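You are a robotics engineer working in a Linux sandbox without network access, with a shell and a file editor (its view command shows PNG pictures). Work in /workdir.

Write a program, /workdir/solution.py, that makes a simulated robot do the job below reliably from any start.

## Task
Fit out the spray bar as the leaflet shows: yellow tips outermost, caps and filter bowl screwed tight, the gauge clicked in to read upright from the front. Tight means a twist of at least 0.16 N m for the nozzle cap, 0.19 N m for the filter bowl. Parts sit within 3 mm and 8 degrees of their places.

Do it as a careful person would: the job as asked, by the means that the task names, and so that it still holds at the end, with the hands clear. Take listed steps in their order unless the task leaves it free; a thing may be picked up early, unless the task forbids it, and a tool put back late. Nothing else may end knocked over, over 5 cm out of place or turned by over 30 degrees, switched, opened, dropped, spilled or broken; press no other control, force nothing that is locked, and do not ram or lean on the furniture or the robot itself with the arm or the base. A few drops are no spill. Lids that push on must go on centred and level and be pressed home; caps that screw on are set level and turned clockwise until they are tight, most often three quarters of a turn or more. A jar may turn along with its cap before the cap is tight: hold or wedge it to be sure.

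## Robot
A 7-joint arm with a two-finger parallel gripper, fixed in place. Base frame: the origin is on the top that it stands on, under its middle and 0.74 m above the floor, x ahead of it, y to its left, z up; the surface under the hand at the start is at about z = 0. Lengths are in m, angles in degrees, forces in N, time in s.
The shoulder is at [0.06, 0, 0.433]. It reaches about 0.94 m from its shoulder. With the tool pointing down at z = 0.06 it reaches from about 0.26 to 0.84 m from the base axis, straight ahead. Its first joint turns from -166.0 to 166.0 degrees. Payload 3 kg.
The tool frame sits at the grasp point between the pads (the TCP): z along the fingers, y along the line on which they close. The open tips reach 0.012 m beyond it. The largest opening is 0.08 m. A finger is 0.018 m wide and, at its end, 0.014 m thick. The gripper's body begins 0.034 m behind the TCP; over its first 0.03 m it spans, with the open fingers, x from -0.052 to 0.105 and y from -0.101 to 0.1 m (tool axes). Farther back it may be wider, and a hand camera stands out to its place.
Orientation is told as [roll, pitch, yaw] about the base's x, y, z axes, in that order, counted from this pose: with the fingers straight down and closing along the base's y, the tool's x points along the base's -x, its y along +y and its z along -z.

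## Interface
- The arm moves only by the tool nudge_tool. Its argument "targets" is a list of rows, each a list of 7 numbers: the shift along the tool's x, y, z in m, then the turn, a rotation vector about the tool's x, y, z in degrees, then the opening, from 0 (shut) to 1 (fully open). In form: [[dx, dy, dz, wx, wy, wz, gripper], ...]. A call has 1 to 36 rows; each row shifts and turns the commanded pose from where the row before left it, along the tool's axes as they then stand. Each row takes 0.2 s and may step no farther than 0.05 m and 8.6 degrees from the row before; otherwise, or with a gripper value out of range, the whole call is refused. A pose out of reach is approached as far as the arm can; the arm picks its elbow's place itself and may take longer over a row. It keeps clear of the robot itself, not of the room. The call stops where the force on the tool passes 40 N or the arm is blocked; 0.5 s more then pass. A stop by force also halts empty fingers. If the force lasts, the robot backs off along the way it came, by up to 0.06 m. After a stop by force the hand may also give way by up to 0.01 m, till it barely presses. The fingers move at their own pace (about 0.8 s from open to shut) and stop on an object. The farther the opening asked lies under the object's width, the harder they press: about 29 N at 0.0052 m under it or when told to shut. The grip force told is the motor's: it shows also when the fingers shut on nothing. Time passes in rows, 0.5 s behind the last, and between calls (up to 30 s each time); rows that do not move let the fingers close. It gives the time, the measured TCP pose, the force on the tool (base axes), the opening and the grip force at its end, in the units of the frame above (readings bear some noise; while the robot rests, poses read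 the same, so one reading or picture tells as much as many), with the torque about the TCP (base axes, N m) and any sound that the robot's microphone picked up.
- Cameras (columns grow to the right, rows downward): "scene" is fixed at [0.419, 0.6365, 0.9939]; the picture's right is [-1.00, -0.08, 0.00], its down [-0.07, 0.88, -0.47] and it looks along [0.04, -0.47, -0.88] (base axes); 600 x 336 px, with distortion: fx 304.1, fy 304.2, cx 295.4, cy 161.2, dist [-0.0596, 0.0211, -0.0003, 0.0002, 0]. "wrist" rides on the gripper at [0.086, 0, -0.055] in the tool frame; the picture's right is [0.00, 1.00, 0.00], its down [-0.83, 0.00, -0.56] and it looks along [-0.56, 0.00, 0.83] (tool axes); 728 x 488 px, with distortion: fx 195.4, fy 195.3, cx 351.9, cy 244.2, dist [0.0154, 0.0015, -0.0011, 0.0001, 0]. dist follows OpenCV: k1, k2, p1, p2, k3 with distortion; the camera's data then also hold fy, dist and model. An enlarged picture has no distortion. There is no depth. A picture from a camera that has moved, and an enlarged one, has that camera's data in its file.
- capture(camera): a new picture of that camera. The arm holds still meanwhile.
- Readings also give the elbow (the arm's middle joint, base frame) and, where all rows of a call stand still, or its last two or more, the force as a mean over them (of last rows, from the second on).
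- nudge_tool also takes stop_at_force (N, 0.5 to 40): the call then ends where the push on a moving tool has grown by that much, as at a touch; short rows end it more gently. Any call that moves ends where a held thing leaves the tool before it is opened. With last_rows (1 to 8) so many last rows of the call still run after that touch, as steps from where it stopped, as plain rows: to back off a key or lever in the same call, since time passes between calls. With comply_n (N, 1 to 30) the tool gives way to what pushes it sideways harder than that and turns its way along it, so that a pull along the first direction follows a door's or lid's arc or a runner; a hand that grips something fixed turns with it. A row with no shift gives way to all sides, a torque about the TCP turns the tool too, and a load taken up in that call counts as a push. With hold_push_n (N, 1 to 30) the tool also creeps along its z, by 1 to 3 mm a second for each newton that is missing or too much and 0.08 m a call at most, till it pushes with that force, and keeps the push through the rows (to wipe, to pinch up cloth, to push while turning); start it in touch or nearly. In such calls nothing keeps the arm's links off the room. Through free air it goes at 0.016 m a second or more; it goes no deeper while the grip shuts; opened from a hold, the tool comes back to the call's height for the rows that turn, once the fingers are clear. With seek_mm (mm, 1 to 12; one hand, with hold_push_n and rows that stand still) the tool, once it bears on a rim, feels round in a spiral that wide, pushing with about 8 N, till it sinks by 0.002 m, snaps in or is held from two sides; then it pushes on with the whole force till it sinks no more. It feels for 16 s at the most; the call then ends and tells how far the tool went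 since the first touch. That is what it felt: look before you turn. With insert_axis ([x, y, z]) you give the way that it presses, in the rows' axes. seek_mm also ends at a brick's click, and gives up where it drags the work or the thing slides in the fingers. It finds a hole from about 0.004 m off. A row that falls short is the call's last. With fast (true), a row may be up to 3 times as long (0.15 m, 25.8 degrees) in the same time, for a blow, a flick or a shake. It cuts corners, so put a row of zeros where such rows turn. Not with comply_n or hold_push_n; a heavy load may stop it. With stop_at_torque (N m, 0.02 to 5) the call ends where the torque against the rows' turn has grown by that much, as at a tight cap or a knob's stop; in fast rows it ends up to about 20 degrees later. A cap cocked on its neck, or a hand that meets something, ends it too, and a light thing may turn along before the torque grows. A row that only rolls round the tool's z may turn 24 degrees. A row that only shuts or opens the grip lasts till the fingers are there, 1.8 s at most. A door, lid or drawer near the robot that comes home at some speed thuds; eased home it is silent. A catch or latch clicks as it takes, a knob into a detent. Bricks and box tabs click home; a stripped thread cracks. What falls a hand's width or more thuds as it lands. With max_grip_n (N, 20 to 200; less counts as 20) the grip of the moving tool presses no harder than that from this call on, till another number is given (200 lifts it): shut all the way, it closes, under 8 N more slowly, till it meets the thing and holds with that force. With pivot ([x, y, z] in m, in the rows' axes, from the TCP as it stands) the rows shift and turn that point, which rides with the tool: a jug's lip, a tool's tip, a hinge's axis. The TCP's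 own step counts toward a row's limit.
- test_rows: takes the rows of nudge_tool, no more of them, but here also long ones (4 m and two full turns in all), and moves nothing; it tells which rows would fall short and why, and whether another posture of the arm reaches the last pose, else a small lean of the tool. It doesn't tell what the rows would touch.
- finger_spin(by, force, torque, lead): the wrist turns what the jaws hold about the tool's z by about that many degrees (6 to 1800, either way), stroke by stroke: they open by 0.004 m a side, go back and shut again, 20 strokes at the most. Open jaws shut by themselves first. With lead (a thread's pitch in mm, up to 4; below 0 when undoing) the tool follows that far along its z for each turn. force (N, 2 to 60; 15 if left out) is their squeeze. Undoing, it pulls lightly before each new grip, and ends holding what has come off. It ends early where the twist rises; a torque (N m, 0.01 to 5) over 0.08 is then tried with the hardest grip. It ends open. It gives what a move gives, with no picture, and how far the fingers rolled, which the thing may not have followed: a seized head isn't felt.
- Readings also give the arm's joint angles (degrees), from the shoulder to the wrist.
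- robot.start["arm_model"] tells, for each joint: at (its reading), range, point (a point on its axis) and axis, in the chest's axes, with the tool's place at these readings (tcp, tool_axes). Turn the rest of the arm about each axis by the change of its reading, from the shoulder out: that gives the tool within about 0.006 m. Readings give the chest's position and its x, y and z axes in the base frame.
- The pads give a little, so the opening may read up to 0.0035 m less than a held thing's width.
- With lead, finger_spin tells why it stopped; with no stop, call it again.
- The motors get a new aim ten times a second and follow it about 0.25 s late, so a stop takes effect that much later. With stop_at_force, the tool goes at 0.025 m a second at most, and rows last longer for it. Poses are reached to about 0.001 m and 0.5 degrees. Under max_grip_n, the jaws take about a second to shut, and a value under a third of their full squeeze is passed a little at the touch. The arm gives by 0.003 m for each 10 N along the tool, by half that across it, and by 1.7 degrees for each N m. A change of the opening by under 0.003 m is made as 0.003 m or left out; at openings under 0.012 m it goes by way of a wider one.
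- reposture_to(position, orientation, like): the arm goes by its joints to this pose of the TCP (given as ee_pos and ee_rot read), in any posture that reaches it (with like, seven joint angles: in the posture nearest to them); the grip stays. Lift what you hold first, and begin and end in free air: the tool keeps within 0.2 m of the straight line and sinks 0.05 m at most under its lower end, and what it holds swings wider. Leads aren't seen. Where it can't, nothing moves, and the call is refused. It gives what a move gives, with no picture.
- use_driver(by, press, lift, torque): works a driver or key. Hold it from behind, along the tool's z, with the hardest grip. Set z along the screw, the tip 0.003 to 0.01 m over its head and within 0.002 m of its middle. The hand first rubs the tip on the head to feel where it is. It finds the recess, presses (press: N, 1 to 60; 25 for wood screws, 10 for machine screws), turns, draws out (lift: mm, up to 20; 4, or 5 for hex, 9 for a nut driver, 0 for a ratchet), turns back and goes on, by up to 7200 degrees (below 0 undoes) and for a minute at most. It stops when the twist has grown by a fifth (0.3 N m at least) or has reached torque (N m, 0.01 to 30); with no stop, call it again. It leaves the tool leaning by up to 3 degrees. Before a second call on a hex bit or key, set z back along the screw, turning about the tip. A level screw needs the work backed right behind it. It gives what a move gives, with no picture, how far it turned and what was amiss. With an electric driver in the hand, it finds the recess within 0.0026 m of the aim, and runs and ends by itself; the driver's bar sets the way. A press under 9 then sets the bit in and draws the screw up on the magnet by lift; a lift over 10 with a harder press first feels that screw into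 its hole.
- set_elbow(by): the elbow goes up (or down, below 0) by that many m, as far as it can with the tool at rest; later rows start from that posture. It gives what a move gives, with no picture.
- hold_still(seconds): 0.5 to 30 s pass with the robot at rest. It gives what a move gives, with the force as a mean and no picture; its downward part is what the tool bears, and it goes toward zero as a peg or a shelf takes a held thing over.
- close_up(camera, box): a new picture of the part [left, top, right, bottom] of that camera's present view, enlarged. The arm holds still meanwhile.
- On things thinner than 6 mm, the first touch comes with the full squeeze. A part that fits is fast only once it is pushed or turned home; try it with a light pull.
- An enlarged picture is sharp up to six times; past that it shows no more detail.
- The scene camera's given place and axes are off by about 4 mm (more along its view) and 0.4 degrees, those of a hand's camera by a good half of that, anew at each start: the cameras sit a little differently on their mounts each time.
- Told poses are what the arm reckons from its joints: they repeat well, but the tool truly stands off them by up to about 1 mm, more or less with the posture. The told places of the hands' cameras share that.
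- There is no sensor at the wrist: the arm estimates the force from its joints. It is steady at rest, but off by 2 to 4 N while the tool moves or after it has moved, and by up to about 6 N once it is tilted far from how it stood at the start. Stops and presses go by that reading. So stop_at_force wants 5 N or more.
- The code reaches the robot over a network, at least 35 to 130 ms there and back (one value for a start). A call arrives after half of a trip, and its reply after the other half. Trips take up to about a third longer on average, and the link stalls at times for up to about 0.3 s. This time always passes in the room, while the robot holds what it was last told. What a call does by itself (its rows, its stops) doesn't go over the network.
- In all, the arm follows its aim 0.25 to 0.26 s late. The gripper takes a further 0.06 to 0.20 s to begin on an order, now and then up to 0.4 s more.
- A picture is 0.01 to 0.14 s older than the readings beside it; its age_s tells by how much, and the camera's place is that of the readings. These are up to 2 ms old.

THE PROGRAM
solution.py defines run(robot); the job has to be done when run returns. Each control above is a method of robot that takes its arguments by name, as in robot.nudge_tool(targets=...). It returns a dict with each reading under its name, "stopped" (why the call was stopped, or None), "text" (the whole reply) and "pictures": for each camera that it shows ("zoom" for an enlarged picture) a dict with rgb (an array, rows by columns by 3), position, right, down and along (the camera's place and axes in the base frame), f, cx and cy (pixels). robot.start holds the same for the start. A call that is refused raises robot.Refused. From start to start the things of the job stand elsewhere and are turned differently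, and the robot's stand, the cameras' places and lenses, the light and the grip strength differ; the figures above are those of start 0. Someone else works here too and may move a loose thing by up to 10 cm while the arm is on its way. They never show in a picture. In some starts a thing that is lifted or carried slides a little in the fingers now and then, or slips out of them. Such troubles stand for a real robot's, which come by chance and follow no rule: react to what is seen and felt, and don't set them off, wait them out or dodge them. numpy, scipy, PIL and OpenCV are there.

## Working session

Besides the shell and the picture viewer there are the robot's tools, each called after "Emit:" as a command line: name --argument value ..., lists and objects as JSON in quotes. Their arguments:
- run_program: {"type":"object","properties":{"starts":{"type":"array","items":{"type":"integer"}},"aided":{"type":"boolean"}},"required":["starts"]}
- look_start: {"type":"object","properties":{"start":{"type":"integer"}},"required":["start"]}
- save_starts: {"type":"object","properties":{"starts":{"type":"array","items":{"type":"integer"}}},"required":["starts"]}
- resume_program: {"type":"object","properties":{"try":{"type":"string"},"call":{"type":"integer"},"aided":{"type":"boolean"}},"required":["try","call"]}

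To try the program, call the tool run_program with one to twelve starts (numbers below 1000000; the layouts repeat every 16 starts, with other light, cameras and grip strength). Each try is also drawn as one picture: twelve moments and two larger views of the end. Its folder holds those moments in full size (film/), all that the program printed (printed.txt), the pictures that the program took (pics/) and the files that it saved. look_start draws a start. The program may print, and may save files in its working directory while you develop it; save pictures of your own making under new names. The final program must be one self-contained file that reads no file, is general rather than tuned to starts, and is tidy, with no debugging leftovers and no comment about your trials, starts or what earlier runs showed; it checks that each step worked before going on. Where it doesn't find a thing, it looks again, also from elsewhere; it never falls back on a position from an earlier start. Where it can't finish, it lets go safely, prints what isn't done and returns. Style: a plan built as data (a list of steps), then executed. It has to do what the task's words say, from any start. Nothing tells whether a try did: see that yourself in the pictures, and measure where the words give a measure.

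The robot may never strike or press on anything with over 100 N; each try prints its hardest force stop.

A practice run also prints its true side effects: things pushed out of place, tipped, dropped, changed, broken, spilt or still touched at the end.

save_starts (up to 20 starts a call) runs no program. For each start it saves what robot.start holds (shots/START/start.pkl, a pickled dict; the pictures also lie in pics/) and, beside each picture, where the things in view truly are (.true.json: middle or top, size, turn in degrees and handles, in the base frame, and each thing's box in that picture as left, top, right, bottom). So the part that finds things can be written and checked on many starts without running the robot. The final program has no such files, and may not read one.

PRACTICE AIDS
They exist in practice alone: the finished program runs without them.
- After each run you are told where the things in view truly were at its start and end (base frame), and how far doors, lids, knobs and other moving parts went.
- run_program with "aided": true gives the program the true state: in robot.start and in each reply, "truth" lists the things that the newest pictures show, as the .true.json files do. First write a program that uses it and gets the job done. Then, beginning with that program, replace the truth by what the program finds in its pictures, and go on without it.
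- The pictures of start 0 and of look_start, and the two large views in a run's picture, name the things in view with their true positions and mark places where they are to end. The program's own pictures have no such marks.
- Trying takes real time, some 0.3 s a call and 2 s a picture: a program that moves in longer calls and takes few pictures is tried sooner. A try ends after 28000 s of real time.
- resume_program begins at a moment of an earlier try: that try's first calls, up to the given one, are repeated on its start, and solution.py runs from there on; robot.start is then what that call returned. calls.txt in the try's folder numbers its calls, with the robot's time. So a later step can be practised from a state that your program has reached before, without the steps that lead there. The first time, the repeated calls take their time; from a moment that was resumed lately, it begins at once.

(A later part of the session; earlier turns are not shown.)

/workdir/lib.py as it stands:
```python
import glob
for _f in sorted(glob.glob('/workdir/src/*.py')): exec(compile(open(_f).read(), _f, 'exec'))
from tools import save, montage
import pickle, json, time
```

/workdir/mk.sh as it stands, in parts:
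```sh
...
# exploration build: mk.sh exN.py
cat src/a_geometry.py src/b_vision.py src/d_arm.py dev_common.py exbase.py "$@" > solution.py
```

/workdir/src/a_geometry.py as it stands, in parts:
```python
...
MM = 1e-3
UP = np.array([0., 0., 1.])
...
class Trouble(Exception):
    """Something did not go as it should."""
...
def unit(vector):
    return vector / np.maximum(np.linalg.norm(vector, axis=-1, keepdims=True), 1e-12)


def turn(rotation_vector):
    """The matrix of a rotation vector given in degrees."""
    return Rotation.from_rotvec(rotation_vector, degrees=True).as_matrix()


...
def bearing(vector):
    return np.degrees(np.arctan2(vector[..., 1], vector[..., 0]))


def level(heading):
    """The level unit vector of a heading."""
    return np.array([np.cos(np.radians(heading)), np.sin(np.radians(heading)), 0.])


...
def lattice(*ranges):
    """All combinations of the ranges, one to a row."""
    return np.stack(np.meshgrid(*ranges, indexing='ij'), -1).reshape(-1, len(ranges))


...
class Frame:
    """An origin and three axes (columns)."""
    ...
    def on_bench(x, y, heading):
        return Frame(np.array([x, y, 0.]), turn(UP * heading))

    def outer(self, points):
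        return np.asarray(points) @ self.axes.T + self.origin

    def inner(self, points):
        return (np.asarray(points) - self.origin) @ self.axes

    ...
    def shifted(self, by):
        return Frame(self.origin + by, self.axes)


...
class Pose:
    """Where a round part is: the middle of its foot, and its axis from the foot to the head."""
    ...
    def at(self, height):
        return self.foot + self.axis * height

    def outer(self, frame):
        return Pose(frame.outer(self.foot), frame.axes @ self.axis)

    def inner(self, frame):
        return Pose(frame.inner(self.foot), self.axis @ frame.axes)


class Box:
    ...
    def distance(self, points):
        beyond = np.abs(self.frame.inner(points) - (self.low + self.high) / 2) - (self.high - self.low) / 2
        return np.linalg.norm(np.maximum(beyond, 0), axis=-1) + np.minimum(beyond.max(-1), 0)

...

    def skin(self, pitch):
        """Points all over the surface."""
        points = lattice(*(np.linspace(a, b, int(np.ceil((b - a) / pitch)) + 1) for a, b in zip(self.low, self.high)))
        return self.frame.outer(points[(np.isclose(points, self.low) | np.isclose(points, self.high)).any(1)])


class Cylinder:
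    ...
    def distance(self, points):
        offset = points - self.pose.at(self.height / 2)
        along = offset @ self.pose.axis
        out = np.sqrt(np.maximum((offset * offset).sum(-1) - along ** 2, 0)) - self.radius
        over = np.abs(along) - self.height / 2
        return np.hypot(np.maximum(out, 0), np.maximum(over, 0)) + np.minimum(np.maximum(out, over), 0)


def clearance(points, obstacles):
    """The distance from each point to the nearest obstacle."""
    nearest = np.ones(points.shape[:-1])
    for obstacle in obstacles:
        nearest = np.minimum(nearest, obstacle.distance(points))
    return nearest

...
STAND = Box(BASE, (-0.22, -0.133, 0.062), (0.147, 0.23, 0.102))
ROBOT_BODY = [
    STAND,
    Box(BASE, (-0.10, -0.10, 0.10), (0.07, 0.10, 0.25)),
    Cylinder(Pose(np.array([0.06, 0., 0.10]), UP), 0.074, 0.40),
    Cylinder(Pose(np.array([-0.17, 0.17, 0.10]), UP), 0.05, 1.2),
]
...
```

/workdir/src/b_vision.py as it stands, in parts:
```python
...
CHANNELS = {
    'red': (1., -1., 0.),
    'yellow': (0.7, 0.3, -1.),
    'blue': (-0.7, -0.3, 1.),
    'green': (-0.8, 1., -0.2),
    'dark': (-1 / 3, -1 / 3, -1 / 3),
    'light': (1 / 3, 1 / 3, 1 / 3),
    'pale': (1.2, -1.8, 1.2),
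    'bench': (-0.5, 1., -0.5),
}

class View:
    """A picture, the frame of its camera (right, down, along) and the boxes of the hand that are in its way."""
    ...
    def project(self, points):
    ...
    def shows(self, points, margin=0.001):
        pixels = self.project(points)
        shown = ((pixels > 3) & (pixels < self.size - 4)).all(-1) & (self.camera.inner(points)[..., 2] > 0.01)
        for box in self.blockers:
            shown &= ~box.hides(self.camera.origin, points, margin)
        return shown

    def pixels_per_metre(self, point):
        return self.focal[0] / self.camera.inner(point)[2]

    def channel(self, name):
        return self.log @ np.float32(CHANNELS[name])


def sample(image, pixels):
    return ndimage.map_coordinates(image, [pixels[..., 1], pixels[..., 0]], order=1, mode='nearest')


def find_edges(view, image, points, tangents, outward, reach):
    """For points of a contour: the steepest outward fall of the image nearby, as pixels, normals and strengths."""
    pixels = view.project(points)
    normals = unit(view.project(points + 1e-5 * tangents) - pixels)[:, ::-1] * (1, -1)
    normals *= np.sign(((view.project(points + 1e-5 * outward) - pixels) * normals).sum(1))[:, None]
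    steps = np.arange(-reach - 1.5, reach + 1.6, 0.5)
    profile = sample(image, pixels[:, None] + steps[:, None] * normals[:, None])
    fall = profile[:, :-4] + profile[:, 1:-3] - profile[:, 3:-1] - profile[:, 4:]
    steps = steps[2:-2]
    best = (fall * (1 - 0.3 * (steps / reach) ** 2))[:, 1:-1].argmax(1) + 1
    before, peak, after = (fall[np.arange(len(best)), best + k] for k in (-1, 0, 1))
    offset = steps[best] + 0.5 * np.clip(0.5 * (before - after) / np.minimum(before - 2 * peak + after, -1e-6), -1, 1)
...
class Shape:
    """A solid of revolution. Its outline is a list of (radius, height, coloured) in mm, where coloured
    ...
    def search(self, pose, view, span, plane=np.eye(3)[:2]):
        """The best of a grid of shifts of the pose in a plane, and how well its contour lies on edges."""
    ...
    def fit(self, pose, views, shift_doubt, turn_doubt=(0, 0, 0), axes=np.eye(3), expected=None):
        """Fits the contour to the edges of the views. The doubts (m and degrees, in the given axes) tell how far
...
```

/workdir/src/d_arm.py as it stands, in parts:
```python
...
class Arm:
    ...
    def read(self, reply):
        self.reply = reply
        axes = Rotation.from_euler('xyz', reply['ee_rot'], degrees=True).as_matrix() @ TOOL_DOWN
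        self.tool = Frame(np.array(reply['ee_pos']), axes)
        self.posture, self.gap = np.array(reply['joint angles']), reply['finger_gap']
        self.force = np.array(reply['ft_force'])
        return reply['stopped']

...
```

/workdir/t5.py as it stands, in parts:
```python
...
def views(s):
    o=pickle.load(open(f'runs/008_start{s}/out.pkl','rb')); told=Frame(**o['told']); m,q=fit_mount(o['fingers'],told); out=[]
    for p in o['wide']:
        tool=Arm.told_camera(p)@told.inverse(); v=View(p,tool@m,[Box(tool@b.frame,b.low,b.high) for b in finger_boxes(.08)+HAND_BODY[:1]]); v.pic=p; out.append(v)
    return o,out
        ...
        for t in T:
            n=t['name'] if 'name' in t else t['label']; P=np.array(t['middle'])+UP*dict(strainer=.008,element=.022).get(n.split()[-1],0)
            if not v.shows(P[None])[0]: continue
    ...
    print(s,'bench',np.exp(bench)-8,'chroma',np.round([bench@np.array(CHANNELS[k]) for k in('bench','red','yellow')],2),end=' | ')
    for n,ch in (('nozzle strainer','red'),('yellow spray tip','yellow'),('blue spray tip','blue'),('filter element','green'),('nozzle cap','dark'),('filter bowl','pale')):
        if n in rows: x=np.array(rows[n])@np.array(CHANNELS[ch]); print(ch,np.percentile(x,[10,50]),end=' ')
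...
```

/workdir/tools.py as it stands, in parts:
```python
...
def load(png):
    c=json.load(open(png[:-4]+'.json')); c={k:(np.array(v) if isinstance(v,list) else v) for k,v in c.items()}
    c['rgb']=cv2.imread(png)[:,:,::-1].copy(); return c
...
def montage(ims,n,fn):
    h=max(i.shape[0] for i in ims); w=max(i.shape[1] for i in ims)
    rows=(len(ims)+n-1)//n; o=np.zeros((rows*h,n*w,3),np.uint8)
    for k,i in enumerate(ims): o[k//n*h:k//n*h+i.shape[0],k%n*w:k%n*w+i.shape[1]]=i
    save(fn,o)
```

View /workdir/v/a.png

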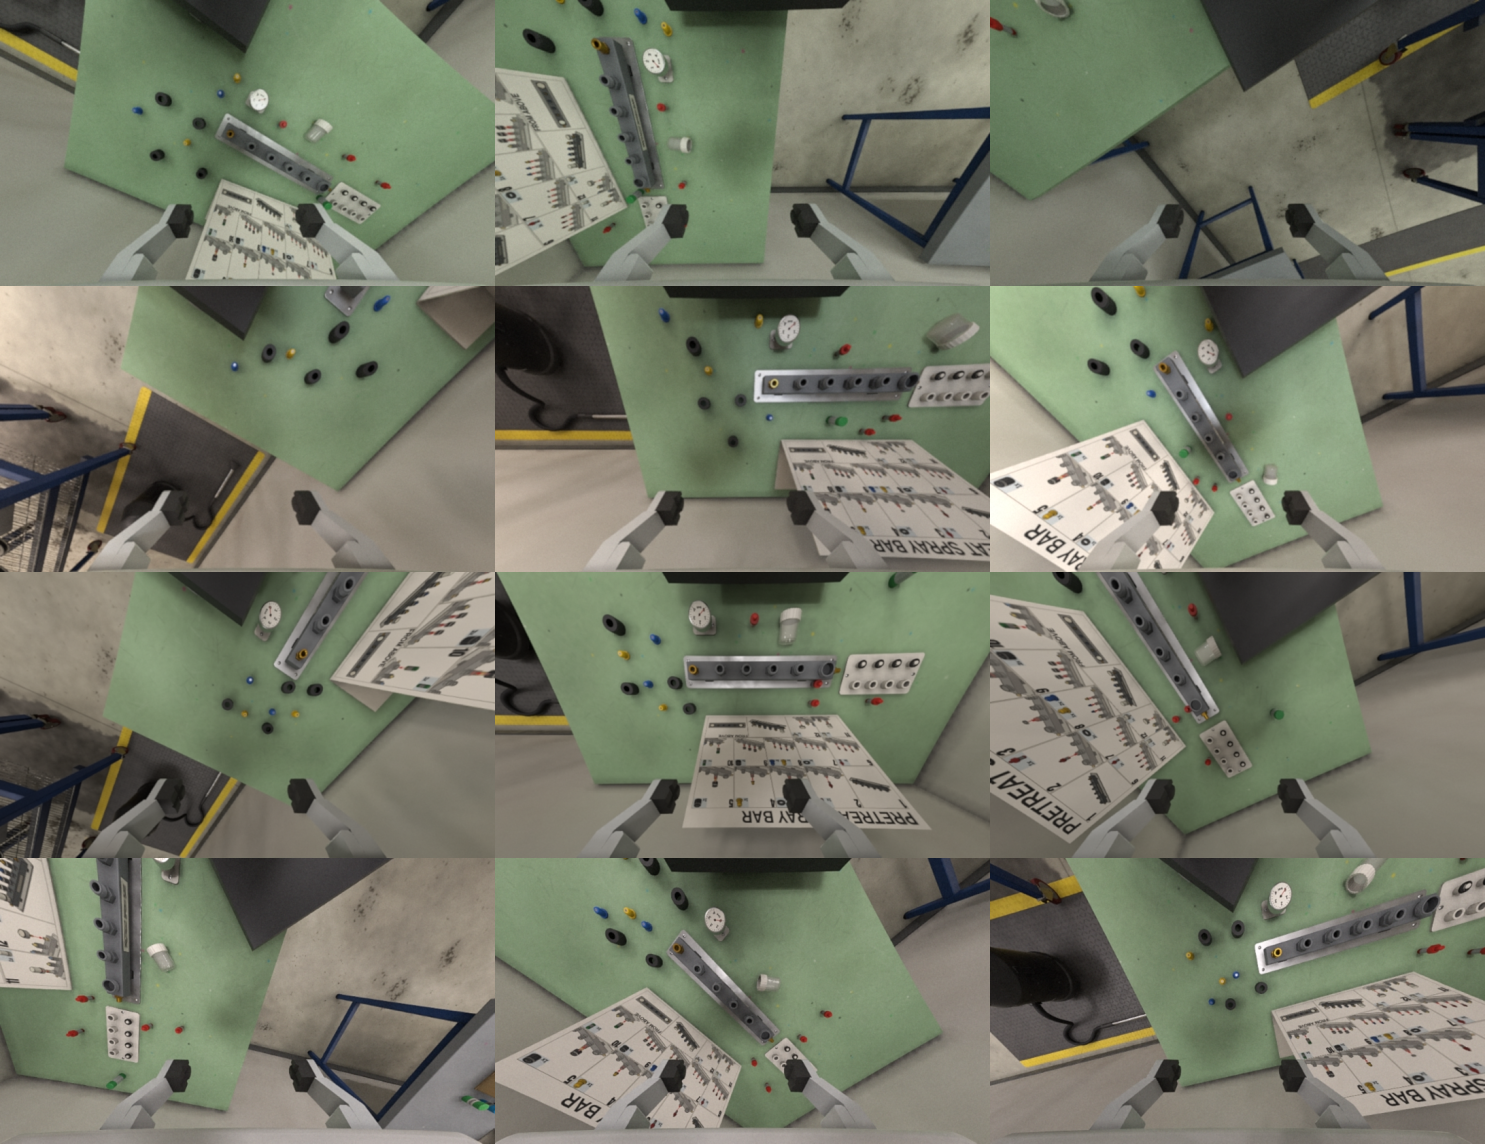

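```bash
cd /workdir && sed -i "s/t\['middle'\]/t['centre']/" t5.py && python t5.py | tail -8 && python - <<'E'
from t5 import *
ims=[]
for s,k in ((1,1),(2,2),(4,2),(7,1)):
    v=views(s)[1][k]; b=v.channel('bench'); bench=np.median(v.log[b>np.percentile(b,85)],0); d=v.log-bench
    g=lambda x,a,b:cv2.applyColorMap((np.clip((x-a)/(b-a),0,1)*255).astype(np.uint8),cv2.COLORMAP_TURBO)[:420,:,::-1]
    ims+=[cv2.resize(i,None,fx=.68,fy=.68,interpolation=cv2.INTER_AREA) for i in (g(b/(bench@np.array(CHANNELS['bench'])),-.5,1.5), g(d.mean(-1),-1.5,1), g(d@np.array(CHANNELS['green']),-.5,.5))]
montage(ims,3,'v/a.png')
E
```

```text
0 bench [ 95.47 107.77  78.08] chroma [ 0.2  -0.11  0.22] | red [1.33 1.37] yellow [0.68 0.68] blue [0.42 0.8 ] green [0.53 0.53] dark [0.81 1.02] 
1 bench [101.71 123.38  92.13] chroma [ 0.23 -0.18  0.15] | red [1.06 1.27] yellow [0.68 0.87] blue [0.68 1.08] green [0.55 0.57] dark [0.79 0.89] 
2 bench [137.46 160.2  126.33] chroma [ 0.19 -0.15  0.12] | red [1.14 1.34] yellow [0.46 0.74] blue [0.43 0.93] green [0.5  0.52] dark [0.79 1.15] pale [0.37 0.37] 
3 bench [105.63 131.42  98.31] chroma [ 0.24 -0.2   0.13] | red [1.39 1.42] yellow [0.75 1.  ] blue [0.49 1.07] green [0.45 0.46] dark [0.89 0.91] 
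4 bench [104.83 122.43  93.18] chroma [ 0.2  -0.14  0.15] | red [1.26 1.32] yellow [0.68 0.98] blue [0.63 0.78] green [0.45 0.45] dark [0.72 0.94] pale [0.42 0.44] 
5 bench [ 96.83 112.37  84.47] chroma [ 0.2  -0.14  0.17] | red [1.29 1.37] yellow [0.38 1.01] blue [0.68 0.82] green [0.54 0.55] dark [0.7 1. ] 
6 bench [113.16 130.18  98.83] chroma [ 0.19 -0.13  0.17] | red [1.32 1.34] yellow [0.54 1.02] blue [0.51 0.93] green [0.46 0.46] dark [0.61 0.96] 
7 bench [128.5  148.57 111.85] chroma [ 0.2  -0.14  0.17] | red [1.08 1.32] yellow [0.43 1.14] blue [0.26 1.03] green [0.49 0.51] dark [0.78 0.99] 
```

View /workdir/v/a.png

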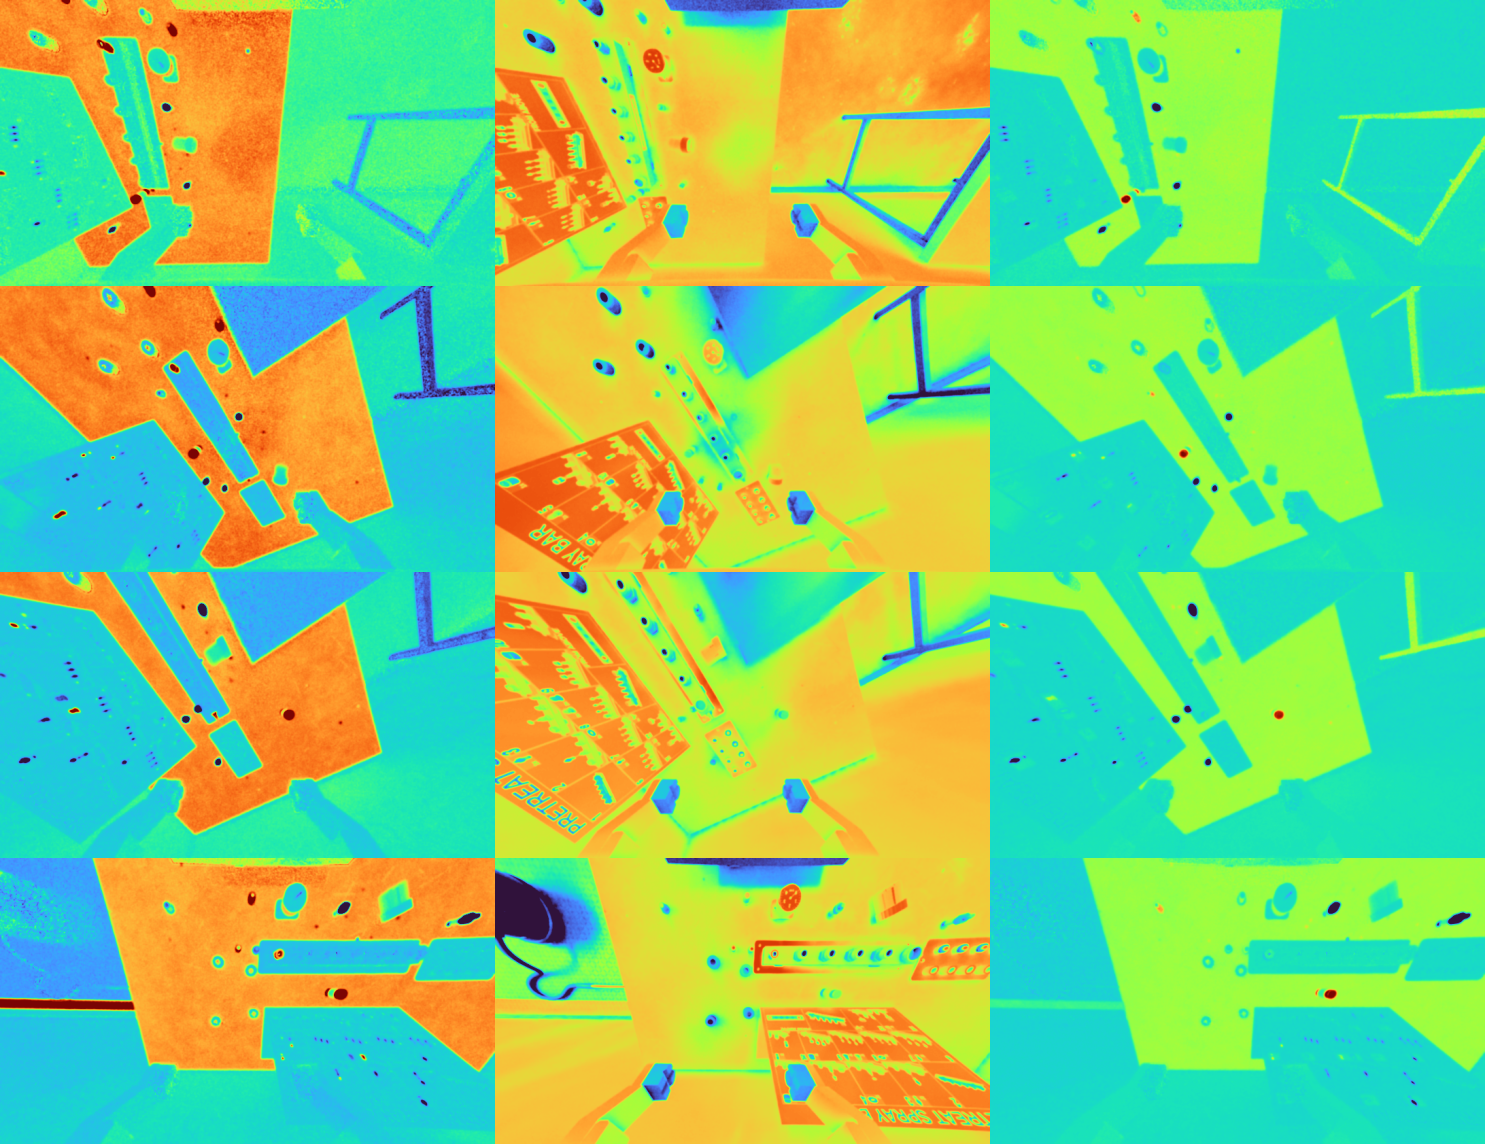

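```bash
cd /workdir && python - <<'E'
from t5 import *
L=pickle.load(open('runs/006_start1/log.pkl','rb')); ims=[L[5]['rgb']]
def box(im,v,b,k,off):
    C=b.frame.outer(lattice(*zip(b.low,b.high)))
    for i in range(8):
        for j in (1,2,4):
            if not i&j:
                P=np.linspace(C[i],C[i|j],60); P=P[v.camera.inner(P)[:,2]>.05]
                for p in (v.project(P)+.5-off)*k-.5: cv2.circle(im,(int(p[0]),int(p[1])),1,(255,255,0),-1)
for s,k,off in ((2,2,(280,0)),(2,1,(230,0)),(4,0,(200,0))):
    v=views(s)[1][k]; im=cv2.resize((255*(v.pic['rgb'][off[1]:off[1]+162,off[0]:off[0]+242]/255.)**.6).astype(np.uint8),None,fx=3,fy=3,interpolation=cv2.INTER_CUBIC); box(im,v,STAND,3,np.array(off)); ims.append(im)
montage(ims,2,'v/a.png')
E
```

```text
(no output)
```

View /workdir/v/a.png

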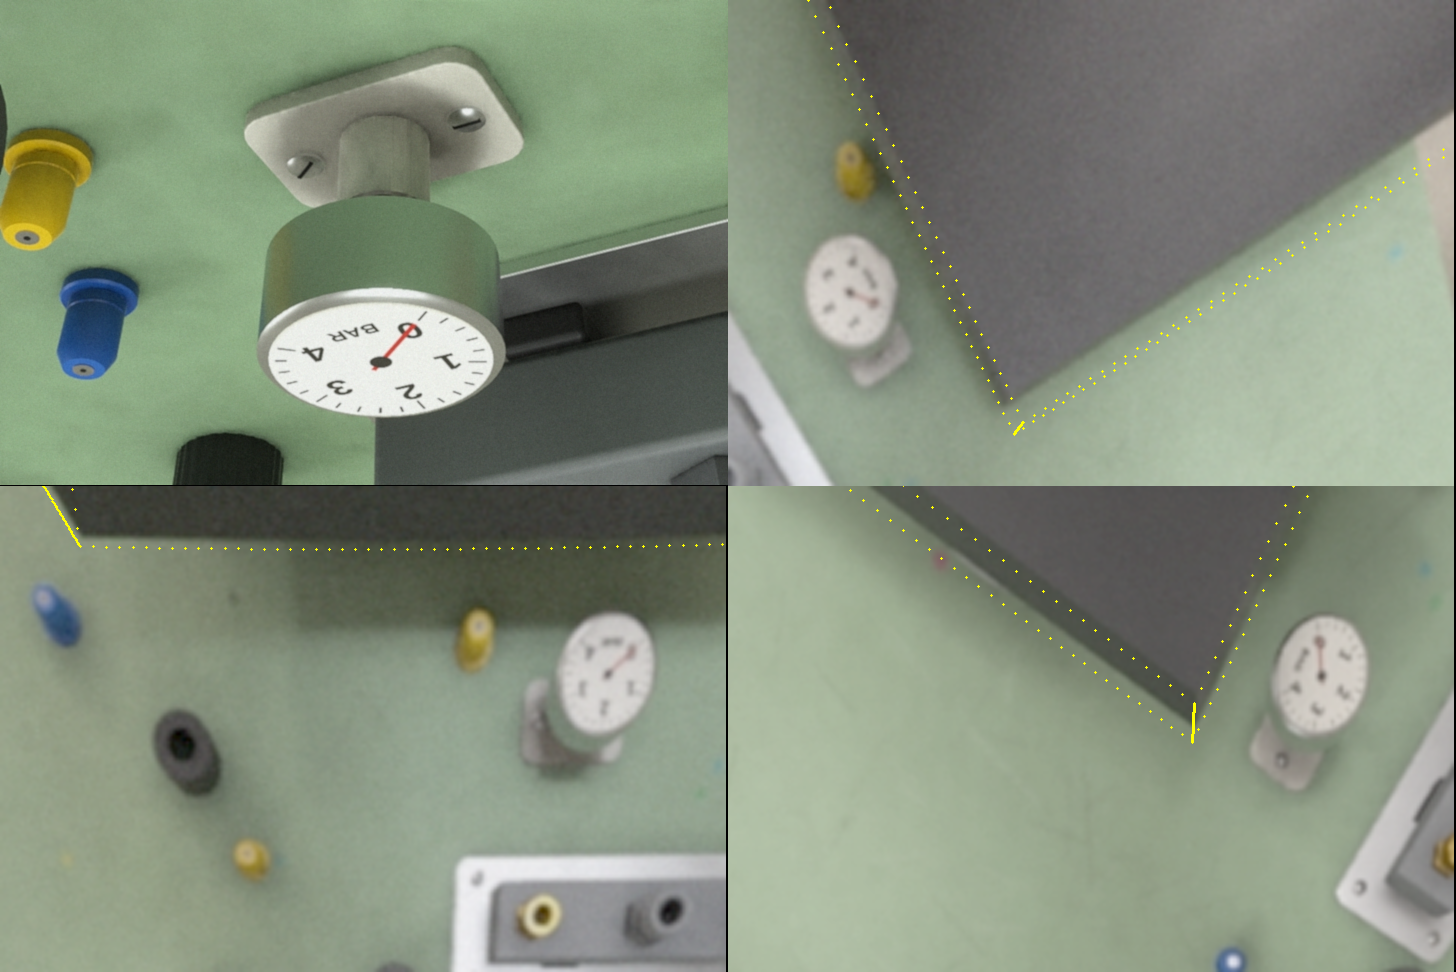

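```bash
cd /workdir && python - <<'E'
s=open('src/a_geometry.py').read()
s=s.replace('''        return np.hypot(np.maximum(out, 0), np.maximum(over, 0)) + np.minimum(np.maximum(out, over), 0)
''','''        return np.hypot(np.maximum(out, 0), np.maximum(over, 0)) + np.minimum(np.maximum(out, over), 0)

    def skin(self, pitch):
        """Points all over the mantle."""
        across = unit(np.cross(self.pose.axis, [0.48, 0.64, 0.6]))
        angle, height = lattice(np.linspace(0, 2 * np.pi, 16, endpoint=False),
                                np.linspace(0, self.height, int(self.height / pitch) + 2)).T[..., None]
        return self.pose.at(height) + self.radius * (across * np.cos(angle) + np.cross(self.pose.axis, across) * np.sin(angle))
''')
s=s.replace('''    def skin(self, pitch):
        """Points all over the surface."""''','''    def grown(self, by):
        return Box(self.frame, self.low - by, self.high + by)

    def skin(self, pitch):
        """Points all over the surface."""''')
open('src/a_geometry.py','w').write(s)
s=open('src/b_vision.py').read()
s=s.replace("""    'pale': (1.2, -1.8, 1.2),
    'bench': (-0.5, 1., -0.5),
""","""    'pale': (1.2, -1.8, 1.2),
""")
s=s.replace('''    def channel(self, name):
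        return self.log @ np.float32(CHANNELS[name])
''','''    def channel(self, name):
        return self.log @ np.float32(CHANNELS[name])

    def point_at(self, pixel, height):
        """The point of that height which a pixel shows."""
        lens = np.array([[self.focal[0], 0, self.centre[0]], [0, self.focal[1], self.centre[1]], [0, 0, 1]])
        way = self.camera.axes @ np.r_[cv2.undistortPoints(np.array([[pixel]], float), lens, self.dist).ravel(), 1]
        return self.camera.origin + way * (height - self.camera.origin[2]) / min(way[2], -0.05)

    def cover(self, solids, above=-1.):
        """The pixels that the solids cover, as far as they stand above a height."""
        mask = np.zeros(self.size[::-1], np.uint8)
        for solid in solids:
            points = solid.skin(0.02)
            points = points[(self.camera.inner(points)[:, 2] > 0.015) & (points[:, 2] > above)]
            if len(points) > 2:
                cv2.fillConvexPoly(mask, cv2.convexHull(np.round(self.project(points)).astype(np.int32)), 1)
        return mask > 0
''')
s+='''

def tint_of(view):
    """Red against green and green against blue, which shadows leave alone."""
    return view.log[..., :2] - view.log[..., 1:]


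def bench_tint(views):
    """The tint of the bench's green top: the commonest one among the greenish pixels."""
    tints = np.vstack([tint_of(view)[::4, ::4].reshape(-1, 2) for view in views])
    greenness = tints[:, 1] - tints[:, 0]
    return np.median(tints[greenness > np.percentile(greenness, 90) - 0.1], 0)


def sort_pixels(view, bench):
    """Masks of the colours that matter, given the bench's tint."""
    tint, light = tint_of(view) - np.float32(bench), view.channel('light')
    masks = {'bench': np.linalg.norm(tint, axis=-1) < 0.14}
    for name, direction, strength in (('red', -9, 0.65), ('yellow', 63, 0.45), ('green', 147, 0.33), ('blue', -125, 0.45),
                                      ('neutral', -45, 0.13)):
        along, across = tint @ level(direction)[:2], tint @ level(direction + 90)[:2]
        masks[name] = (along > strength) & (np.abs(across) < 0.5 * along + 0.05)
    small = [cv2.resize(np.float32(image), None, fx=0.125, fy=0.125, interpolation=cv2.INTER_AREA)
             for image in (masks['bench'] * light, masks['bench'])]
    lit, share = (cv2.GaussianBlur(image, (0, 0), 3) + 1e-3 * image.mean() + 1e-9 for image in small)
    light = light - cv2.resize(lit / share, light.shape[::-1])
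    masks['black'] = (light < -0.45) & (np.linalg.norm(tint, axis=-1) < 0.45) & ((light < -0.9) | ~masks['bench'])
    masks['pale'] = masks['neutral'] & ~masks['red'] & (light > -0.1)
    masks['grey'] = masks['neutral'] & (light < 0)
    masks['other'] = ~masks['bench']
    return masks
'''
open('src/b_vision.py','w').write(s)
E
cat > src/c_bench.py <<'E'


# ---------------------------------------------------------------- the parts and the bar

@dataclass(eq=False)
class Kind:
    """A kind of part. Heights are in m from its foot; entry and seat are heights of its foot above the bench."""
    name: str
    shape: Shape            # as seen loose or in the hand
    colour: str             # the mask that shows it
    mark: float             # the height of what that mask shows
    width: float            # where it is gripped
    grip: float             # the height for the middle of the pads
    lowest: float           # the pads stay above this height
    guide: tuple            # what it is aimed at: a shape and the height of that shape's foot
    entry: float            # where it begins to overlap its guide
    seat: float             # where it belongs
    fitted: Shape = None    # as seen on the bar, if that differs
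    tilts: tuple = (0,)     # how far its axis rises when it lies on its side
    squeeze: float = 0.     # the opening that holds it
    torque: float = 0.      # the twist to screw it on with
    push: float = 6.        # the force to seat it with


def disc(radius):
    return Shape('dark', [(0, 0, 0), (radius, 0, 1)])


STRAINER_HEAD = [(10.5, 24, 1), (10.5, 32, 1), (5.2, 32, 1), (5.2, 41, 1), (3.9, 43, 1), (0, 43, 1)]
TIP_OUTLINE = [(0, 0, 0), (10.5, 0, 1), (10.5, 3.1, 1), (9.7, 4, 1), (7.8, 4, 1), (7.8, 17.6, 1), (4.9, 22, 1), (0, 22, 1)]
SEAL_OUTLINE = [(0, 0, 0), (9.9, 0, 1), (10.5, 0.6, 1), (10.5, 3.4, 1), (9.9, 4, 1)]
ELEMENT_HEAD = [(13, 42, 0), (13, 54.5, 1), (11.6, 56, 1), (0, 56, 1)]
PORT_BORE, NECK_BORE, COUPLER_BORE = (disc(7.05), 0.0735), (disc(13.6), 0.0590), (disc(5.3), 0.0650)
SEALED_KNOB = Shape('red', [(0, 24, 0), *STRAINER_HEAD[:2], (10.5, 36, 0), (5.2, 36, 0), *STRAINER_HEAD[3:]])

STRAINER = Kind('strainer', Shape('red', [(0, 0, 0), (5.5, 0, 1), (6.5, 1.5, 1), (6.5, 6.2, 1), (6.5, 20, 0), (6.5, 24, 1),
                                          *STRAINER_HEAD]),
                'red', mark=0.031, width=0.021, grip=0.0335, lowest=0.025, guide=PORT_BORE, entry=0.074, seat=0.050,
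                fitted=Shape('red', [(0, 24, 0), *STRAINER_HEAD]), tilts=(10,))
SEAL = Kind('seal', Shape('dark', [*SEAL_OUTLINE, (0, 4, 1)], 0.25),
            'black', mark=0.003, width=0.021, grip=0.005, lowest=-0.002, guide=(STRAINER.fitted, 0.050), entry=0.093, seat=0.082,
            fitted=Shape('dark', [*SEAL_OUTLINE, (5.2, 4, 1), (5.2, 9, 0), (3.9, 11, 0), (0, 11, 0)]), tilts=(), squeeze=0.0195)
YELLOW_TIP, BLUE_TIP = (
    Kind(f'{colour} tip', Shape(colour, TIP_OUTLINE), colour, mark=0.010, width=0.0156, grip=0.014, lowest=0.0054,
         guide=(SEALED_KNOB, 0.050), entry=0.093, seat=0.086, tilts=(-10,)) for colour in ('yellow', 'blue'))
CAP = Kind('cap', Shape('dark', [(0, 0, 0), (16.4, 0, 1), (17.05, 2, 1), (17.05, 24.3, 1), (16.6, 25, 1), (16.6, 27, 1),
                                 (15.8, 28, 1), (0, 28, 1)]),
           'black', mark=0.020, width=0.034, grip=0.017, lowest=0.005, guide=None, entry=0.108, seat=0.065, torque=0.24)
ELEMENT = Kind('filter element', Shape('green', [(0, 0, 0), (11.6, 0, 1), (13, 1.5, 1), (13, 14, 1), *ELEMENT_HEAD], 0.08),
               'green', mark=0.050, width=0.026, grip=0.046, lowest=0.036, guide=NECK_BORE, entry=0.060, seat=0.040,
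               fitted=Shape('green', [(0, 20, 0), (13, 20, 0), *ELEMENT_HEAD], 0.08))
BOWL = Kind('filter bowl', Shape('pale', [(0, 0, 0), (23.4, 0, 1), (23.4, 17.2, 1), (21.3, 17.2, 1), (21.2, 55.6, 1),
                                          (17.2, 60, 1), (13.9, 61, 1), (0, 61, 1)], 0.06),
            'pale', mark=0.025, width=0.0425, grip=0.040, lowest=0.025, guide=(ELEMENT.fitted, ELEMENT.seat), entry=0.096,
            seat=0.047, tilts=(-3,), torque=0.28)
GAUGE = Kind('gauge', Shape('light', [(0, 0, 0), (5, 0, 0), (5, 26, 0), (25, 26, 0), (25, 48, 0), (23, 48, 0), (0, 48, 1)]),
             'pale', mark=0.048, width=0.050, grip=0.039, lowest=0.028, guide=COUPLER_BORE, entry=0.066, seat=0.048,
             tilts=(), push=30.)
KINDS = (STRAINER, SEAL, YELLOW_TIP, BLUE_TIP, CAP, ELEMENT, GAUGE, BOWL)

# The bar's frame: from the filter neck along the bar, and away from its label. Sockets: place, radius, top.
SOCKETS = {'neck': (0., 0.018, 0.060), 'coupler': (0.337, 0.011, 0.066),
           **{f'port {k + 1}': (0.0745 + 0.065 * k, 0.015, 0.074) for k in range(4)}}
PEG_HEIGHT, GAUGE_STAND_HEIGHT = 0.015, 0.007


def patch(xs, ys, height=0.):
    return lattice(xs, ys, [height])


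def rim(length, width):
    """Points round a rectangle on the bench."""
    return np.vstack([patch(np.linspace(-0.45, 0.45, 12) * length, [-width / 2, width / 2]),
                      patch([-length / 2, length / 2], np.linspace(-0.4, 0.4, 5) * width)])


# What the fixed things look like from above: points of one height each, their mask, and how much they count.
BAR_LOOK = [(patch(np.linspace(-0.015, 0.32, 14), [-0.01, 0.01], 0.045), 'grey', 1.),
            (rim(0.416, 0.072) + (0.164, 0, 0), 'other', 1.),
            (rim(0.448, 0.104) + (0.164, 0, 0), 'bench', 1.),
            (patch([0.33, 0.337, 0.344], [-0.007, 0, 0.007], 0.06), 'yellow', 0.5)]
TRAY_LOOK = [(rim(0.19, 0.093), 'pale', 1.), (rim(0.218, 0.121), 'bench', 1.)]
LEAFLET_LOOK = [(patch(np.linspace(-0.202, 0.202, 24), [0.008, 0.03]), 'other', 1.),
                (patch(np.linspace(-0.2, 0.2, 24), [-0.008, -0.02]), 'bench', 1.),
                (patch([-0.23, -0.218, 0.218, 0.23], [0.005, 0.015]), 'bench', 0.3)]


class Overview:
    """The masks of several views, laid out on level planes."""
    CELL, CORNER, CELLS = 0.004, np.array([-0.6, -1.1]), np.array([450, 550])

    def __init__(self, views, tint):
        self.views, self.masks, self.planes = views, [sort_pixels(view, tint) for view in views], {}
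        self.places = lattice(*map(np.arange, self.CELLS)) * self.CELL + self.CORNER

    def plane(self, colour, height):
        """Bench is what any view shows as bench; another colour has to show in all views."""
        if (colour, height) not in self.planes:
            points = np.c_[self.places, np.full(len(self.places), height)]
            seen, shown = np.zeros((2, len(points)))
            for view, masks in zip(self.views, self.masks):
                pixels = view.project(points)
                free = ~view.cover([box.grown(0.002) for box in view.blockers + ROBOT_BODY[:2]])
                visible = ndimage.map_coordinates(free, pixels.T[::-1], order=0) & (view.camera.inner(points)[:, 2] > 0.05)
                seen += visible
                shown += visible * sample(np.float32(masks[colour]), pixels)
            plane = np.minimum(shown, 1) if colour == 'bench' else shown / np.maximum(seen, 1)
            self.planes[colour, height] = np.float32(plane).reshape(self.CELLS)
        return self.planes[colour, height]

    def scores(self, look, places, heading):
        total = 0.
        for points, colour, weight in look:
            cells = (places[:, None] + (points @ turn(UP * heading).T)[:, :2] - self.CORNER) / self.CELL
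            total += weight * cv2.remap(self.plane(colour, points[0, 2]), np.float32(cells[..., ::-1]), None,
                                        cv2.INTER_LINEAR).mean(1)
        return total / sum(weight for _, _, weight in look)

    def match(self, look, places, headings):
        """The frame on the bench where a look fits best, and how well."""
        for _ in range(2):
            scores = np.array([self.scores(look, places, heading) for heading in headings])
            row, column = np.unravel_index(scores.argmax(), scores.shape)
            place, heading = places[column], headings[row]
            places, headings = place + lattice(*[np.arange(-12, 13, 2) * MM] * 2), heading + np.arange(-3, 3.1, 0.5)
        return Frame.on_bench(*place, heading), scores.max()

    def where(self, colour, height, stride=2):
        """The places that show a colour."""
        shown = self.plane(colour, height)[::stride, ::stride] > 0.6
        return self.places.reshape(*self.CELLS, 2)[::stride, ::stride][shown]

    def bench_top(self):
        """The bench's top as a flat box."""
        green = cv2.morphologyEx(np.uint8(self.plane('bench', 0.) > 0.6), cv2.MORPH_OPEN, np.ones((5, 5)))
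        labels, _ = ndimage.label(cv2.dilate(green, np.ones((7, 7))))
        largest = (labels == np.bincount(labels[labels > 0]).argmax()) & (green > 0)
        middle, size, heading = cv2.minAreaRect(np.float32(self.places[largest.ravel()]))
        return Box(Frame.on_bench(*middle, heading), np.r_[size, 0] / -2 - UP * 0.1, np.r_[size, 0] / 2)


# ---------------------------------------------------------------- what stands where

@dataclass(eq=False)
class Thing:
    kind: Kind
    pose: Pose

    @property
    def solid(self):
        return Cylinder(self.pose, self.kind.shape.radius, self.kind.shape.height)


class Bench:
    """The fixed things, the loose parts and the parts on the bar."""

    def __init__(self, views):
        self.tint = bench_tint(views)
        overview = Overview(views, self.tint)
        self.top = overview.bench_top()
        places = overview.where('grey', 0.045)
        places = places[self.holds(places)]
        if not len(places):
            raise Trouble('the spray bar was not found')
        self.bar, bar_score = overview.match(BAR_LOOK, places, np.arange(0, 360, 3))
        heading = bearing(self.bar.axes[:, 0])
        around = self.bar.outer(patch(np.arange(-0.45, 0.65, 0.008), np.arange(-0.3, 0.3, 0.008)))[:, :2]
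        tray, tray_score = overview.match(TRAY_LOOK, around, heading + np.arange(-90, 90, 6))
        behind = self.bar.outer(patch(np.arange(-0.3, 0.6, 0.008), np.arange(0.06, 0.33, 0.008)))[:, :2]
        leaflet, leaflet_score = overview.match(LEAFLET_LOOK, behind, heading + np.arange(-30, 31, 3))
        self.scores = bar_score, tray_score, leaflet_score
        if min(self.scores) < 0.65:
            raise Trouble('the spray bar, the tray or the leaflet was not found')
        self.tray = Box(tray, (-0.102, -0.053, 0), (0.102, 0.053, 0.005))
        self.leaflet = Box(leaflet @ Frame(np.zeros(3), turn([-30, 0, 0])), (-0.215, -0.003, -0.01), (0.215, 0.16, 0.31))
        self.loose, self.fitted, self.stands = [], [], []

    def holds(self, places, margin=0.):
        """Which places lie on the bench's top."""
        return (np.abs(self.top.frame.inner(np.c_[places, 0 * places[:, 0]]))[:, :2] < self.top.high[:2] - margin).all(1)

    def socket(self, name, height=0.):
        return Pose(self.bar.outer([SOCKETS[name][0], 0, height]), UP)

    def bar_solids(self):
        return [Box(self.bar, (-0.051, -0.043, 0), (0.379, 0.043, 0.005)),
                Box(self.bar, (-0.05, -0.022, 0), (0.357, 0.021, 0.046))] + \
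               [Cylinder(self.socket(name), radius, top) for name, (_, radius, top) in SOCKETS.items()]

    def walls(self):
        """Walls are taken to stand at every edge of the bench but the robot's."""
        robot = self.top.frame.inner(np.zeros(3))
        sides = sorted(np.vstack([np.eye(3)[:2], -np.eye(3)[:2]]), key=lambda side: np.abs(side) @ self.top.high - side @ robot)
        return [Box(self.top.frame.shifted(self.top.frame.axes @ side * (np.abs(side) @ self.top.high + 2)), [-2] * 3, [2] * 3)
                for side in sides[1:]]

    def obstacles(self, but=None):
        things = [thing.solid for thing in self.loose + self.fitted if thing is not but]
        return [self.top, self.leaflet, self.tray, *self.walls(), *self.bar_solids(), *self.stands, *ROBOT_BODY, *things]

    def resting_poses(self, kind, point):
        """The ways a part may rest with its mark over a point: first upright, then upside down and on its side."""
        shape, floor = kind.shape, 0.
        if kind is SEAL and self.tray.distance(point * (1, 1, 0)) < 0.003:
            floor = PEG_HEIGHT
        elif kind is GAUGE:
            floor = GAUGE_STAND_HEIGHT
        axes = [UP] + [-UP] * bool(kind.tilts)
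        axes += [level(heading) * np.cos(np.radians(tilt)) + UP * np.sin(np.radians(tilt))
                 for tilt in kind.tilts for heading in range(0, 360, 15)]
        poses = []
        for axis in axes:
            sink = (shape.z * axis[2] - shape.r * np.hypot(*axis[:2])).min()
            poses.append(Pose(np.r_[(point - axis * kind.mark)[:2], floor - sink], axis))
        return poses

    def identify(self, kind, view, pixel, span):
        """The best pose of a part whose mark lies at a pixel, and its quality."""
        shape, found = kind.shape, []
        for pose in self.resting_poses(kind, view.point_at(pixel, kind.mark + PEG_HEIGHT * (kind is SEAL))):
            mark = pose.at(kind.mark)
            pose, score = shape.search(Pose(pose.foot + view.point_at(pixel, mark[2]) - mark, pose.axis), view, span)
            found.append((score, pose))
            if len(found) == 1:
                best = shape.fit(pose, [view], (0.004, 0.004, 0.002))
                if best[1] > 0.85:
                    return best
        for _, pose in sorted(found[1:], key=lambda entry: -entry[0])[:3]:
            pose, quality = shape.fit(pose, [view], (0.004, 0.004, 0.001), (3, 3, 10) if abs(pose.axis[2]) < 0.9 else (0, 0, 0))
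            if quality > best[1] + 0.08:
                best = pose, quality - 0.08
        return best

    def notice(self, view, zoom):
        """Brings the list of loose parts up to date with a whole picture; zoom gives enlarged views of it."""
        masks = sort_pixels(view, self.tint)
        screens = [box.grown(0.003) for box in (*view.blockers, *ROBOT_BODY[:2], self.leaflet)]
        bar = self.bar_solids()
        for kind in KINDS:
            neutral = kind.colour in ('black', 'pale')
            hidden = view.cover(screens) | view.cover(bar[:1] * neutral + [bar[1].grown(0.002)] + bar[2:], -1 if neutral else kind.mark)
            hidden |= view.cover([self.tray.grown(0.008)] * (kind.colour == 'pale'))
            mask = ndimage.binary_fill_holes(masks[kind.colour]) & ~hidden
            for thing in [thing for thing in self.loose if thing.kind is kind]:
                spot = view.cover([thing.solid])
                others = view.cover([other.solid for other in self.loose + self.fitted if other is not thing])
                if view.shows(thing.solid.skin(1)).all() and (spot & (hidden | others)).sum() < 0.2 * spot.sum() \
                        and (spot & mask).sum() < 0.1 * spot.sum():
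                    self.loose.remove(thing)
            self.find_new(kind, view, zoom, mask)

    def find_new(self, kind, view, zoom, mask):
        """Looks closely at the blobs of a mask that no known part accounts for."""
        size = min(kind.shape.radius, 0.015)
        for _ in range(12):
            known = [Cylinder(Pose(thing.pose.at(-0.004), thing.pose.axis), thing.kind.shape.radius + 0.004, thing.kind.shape.height + 0.008)
                     for thing in self.loose + self.fitted if thing.kind.colour == kind.colour or kind.colour in ('black', 'pale')]
            mask = mask & ~view.cover(known + self.stands)
            depth = ndimage.gaussian_filter(ndimage.distance_transform_edt(mask), 1)
            peaks = np.argwhere((depth == ndimage.maximum_filter(depth, 7)) & (depth > 0.9))[:, ::-1]
            points = np.array([view.point_at(peak, kind.mark) for peak in peaks]).reshape(-1, 3)
            sizes = (depth[peaks[:, 1], peaks[:, 0]] + 0.7) / np.array([view.pixels_per_metre(point) for point in points])
            likely = np.flatnonzero(self.holds(points[:, :2], 0.008) & (sizes > 0.45 * size) & (sizes < 2.2 * kind.shape.radius))
            if not len(likely):
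                return
            index = likely[sizes[likely].argmax()]
            close = zoom(points[index], 0.06 + 1.5 * kind.shape.height)
            close.blockers += [*ROBOT_BODY[:1], self.leaflet, self.bar_solids()[1]]
            pose, quality = self.identify(kind, close, close.project(points[index]), 0.014)
            if quality > 0.55 and all(np.linalg.norm(pose.at(kind.mark) - thing.pose.at(thing.kind.mark)) > 0.012 for thing in self.loose):
                self.loose.append(Thing(kind, pose))
                if kind is GAUGE and not self.stands:
                    self.stands.append(Cylinder(Pose(pose.foot * (1, 1, 0), UP), 0.034, 0.005))
                    self.stands.append(Cylinder(Pose(pose.foot * (1, 1, 0), UP), 0.011, 0.028))
            self.tried.append((kind.name, points[index], quality, pose))
            spot = view.cover([Cylinder(Pose(points[index] - UP * size, UP), 1.3 * size, 2 * size)])
            mask = mask & ~spot
E
cat > t6.py <<'E'
from t5 import *
import sys
def fakezoom(v):
    def zoom(point,width):
        z=np.clip(488/(width*v.pixels_per_metre(point)),1.2,3); w=View(v.pic,v.camera,v.blockers); return w
    return zoom
ims=[]
for s in range(8):
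    o,vs=views(s); t=time.time(); b=Bench(vs); t=time.time()-t
    F=lambda f:np.r_[b.bar.inner(f.origin)[:2]*1e3,(bearing(f.axes[:,0])-bearing(b.bar.axes[:,0])+180)%360-180].round(1)
    print(s,round(t,1),b.tint,np.round(b.scores,2),'bar',b.bar.origin[:2]*1e3,bearing(b.bar.axes[:,0]).round(1),'tray',F(b.tray.frame),'leaflet',F(b.leaflet.frame),'top',F(b.top.frame),b.top.high[:2]*2e3)
    if s in (1,2,4,7):
        for v in vs[:3]:
            m=sort_pixels(v,b.tint); im=v.pic['rgb']//3
            for k,c in dict(bench=(60,90,60),grey=(110,110,160),pale=(255,255,255),black=(255,0,255),red=(255,0,0),yellow=(255,255,0),green=(0,255,0),blue=(0,120,255)).items(): im[m[k]]=c
            cv=v.cover([b.leaflet,b.tray,*b.bar_solids(),*ROBOT_BODY[:2],*v.blockers]); im[cv]//=2
            ims.append(cv2.resize(im[:420],None,fx=.68,fy=.68,interpolation=cv2.INTER_AREA))
montage(ims,3,'v/a.png')
E
python t6.py
```

```text
0 1.4 [-0.11  0.28] [0.94 1.   1.  ] bar [524.  94.] -135.5 tray [-188.8    9.1    0. ] leaflet [160.2 173.5   1.5] top [ 160.   -19.8 -179.5] [1227.54  825.9 ]
1 1.3 [-0.18  0.26] [0.93 0.92 0.97] bar [ 536. -300.] 180.0 tray [-184.    10.     1.5] leaflet [ 78. 140.   7.] top [ 164.  -24. -180.] [1216.  824.]
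2 1.4 [-0.13  0.23] [0.91 1.   0.99] bar [300. 442.] -89.5 tray [-182.    12.     1.5] leaflet [ 74. 162.   0.] top [167.8 -19.5  89.5] [ 820. 1220.]
3 1.4 [-0.2   0.26] [0.93 0.94 1.  ] bar [ 540. -304.] 179.0 tray [-184.     2.     2.5] leaflet [138. 180.   1.] top [163.2 -24.3 -89.2] [ 827.51 1219.07]
4 1.5 [-0.14  0.25] [0.95 1.   1.  ] bar [300. 238.] -90.5 tray [-186.    10.    -0.5] leaflet [114. 126.   0.] top [164.2 -16.6  90.5] [ 820. 1220.]
5 1.5 [-0.15  0.25] [0.95 0.99 1.  ] bar [520.  94.] -135.5 tray [-188.8    9.1    0.5] leaflet [225.6 169.7   3. ] top [ 161.4  -19.8 -179.5] [1219.05  820.24]
6 1.4 [-0.13  0.23] [0.94 0.99 1.  ] bar [522.  94.] -135.0 tray [-191.2   12.    -1. ] leaflet [148.  161.2   1. ] top [ 158.4  -18.4 -180. ] [1233.19  828.73]
7 1.3 [-0.14  0.25] [0.92 1.   1.  ] bar [300. 436.] -90.0 tray [-188.   12.    1.] leaflet [134. 144.   0.] top [161.9 -15.8 179.7] [1221.92  820.22]
```

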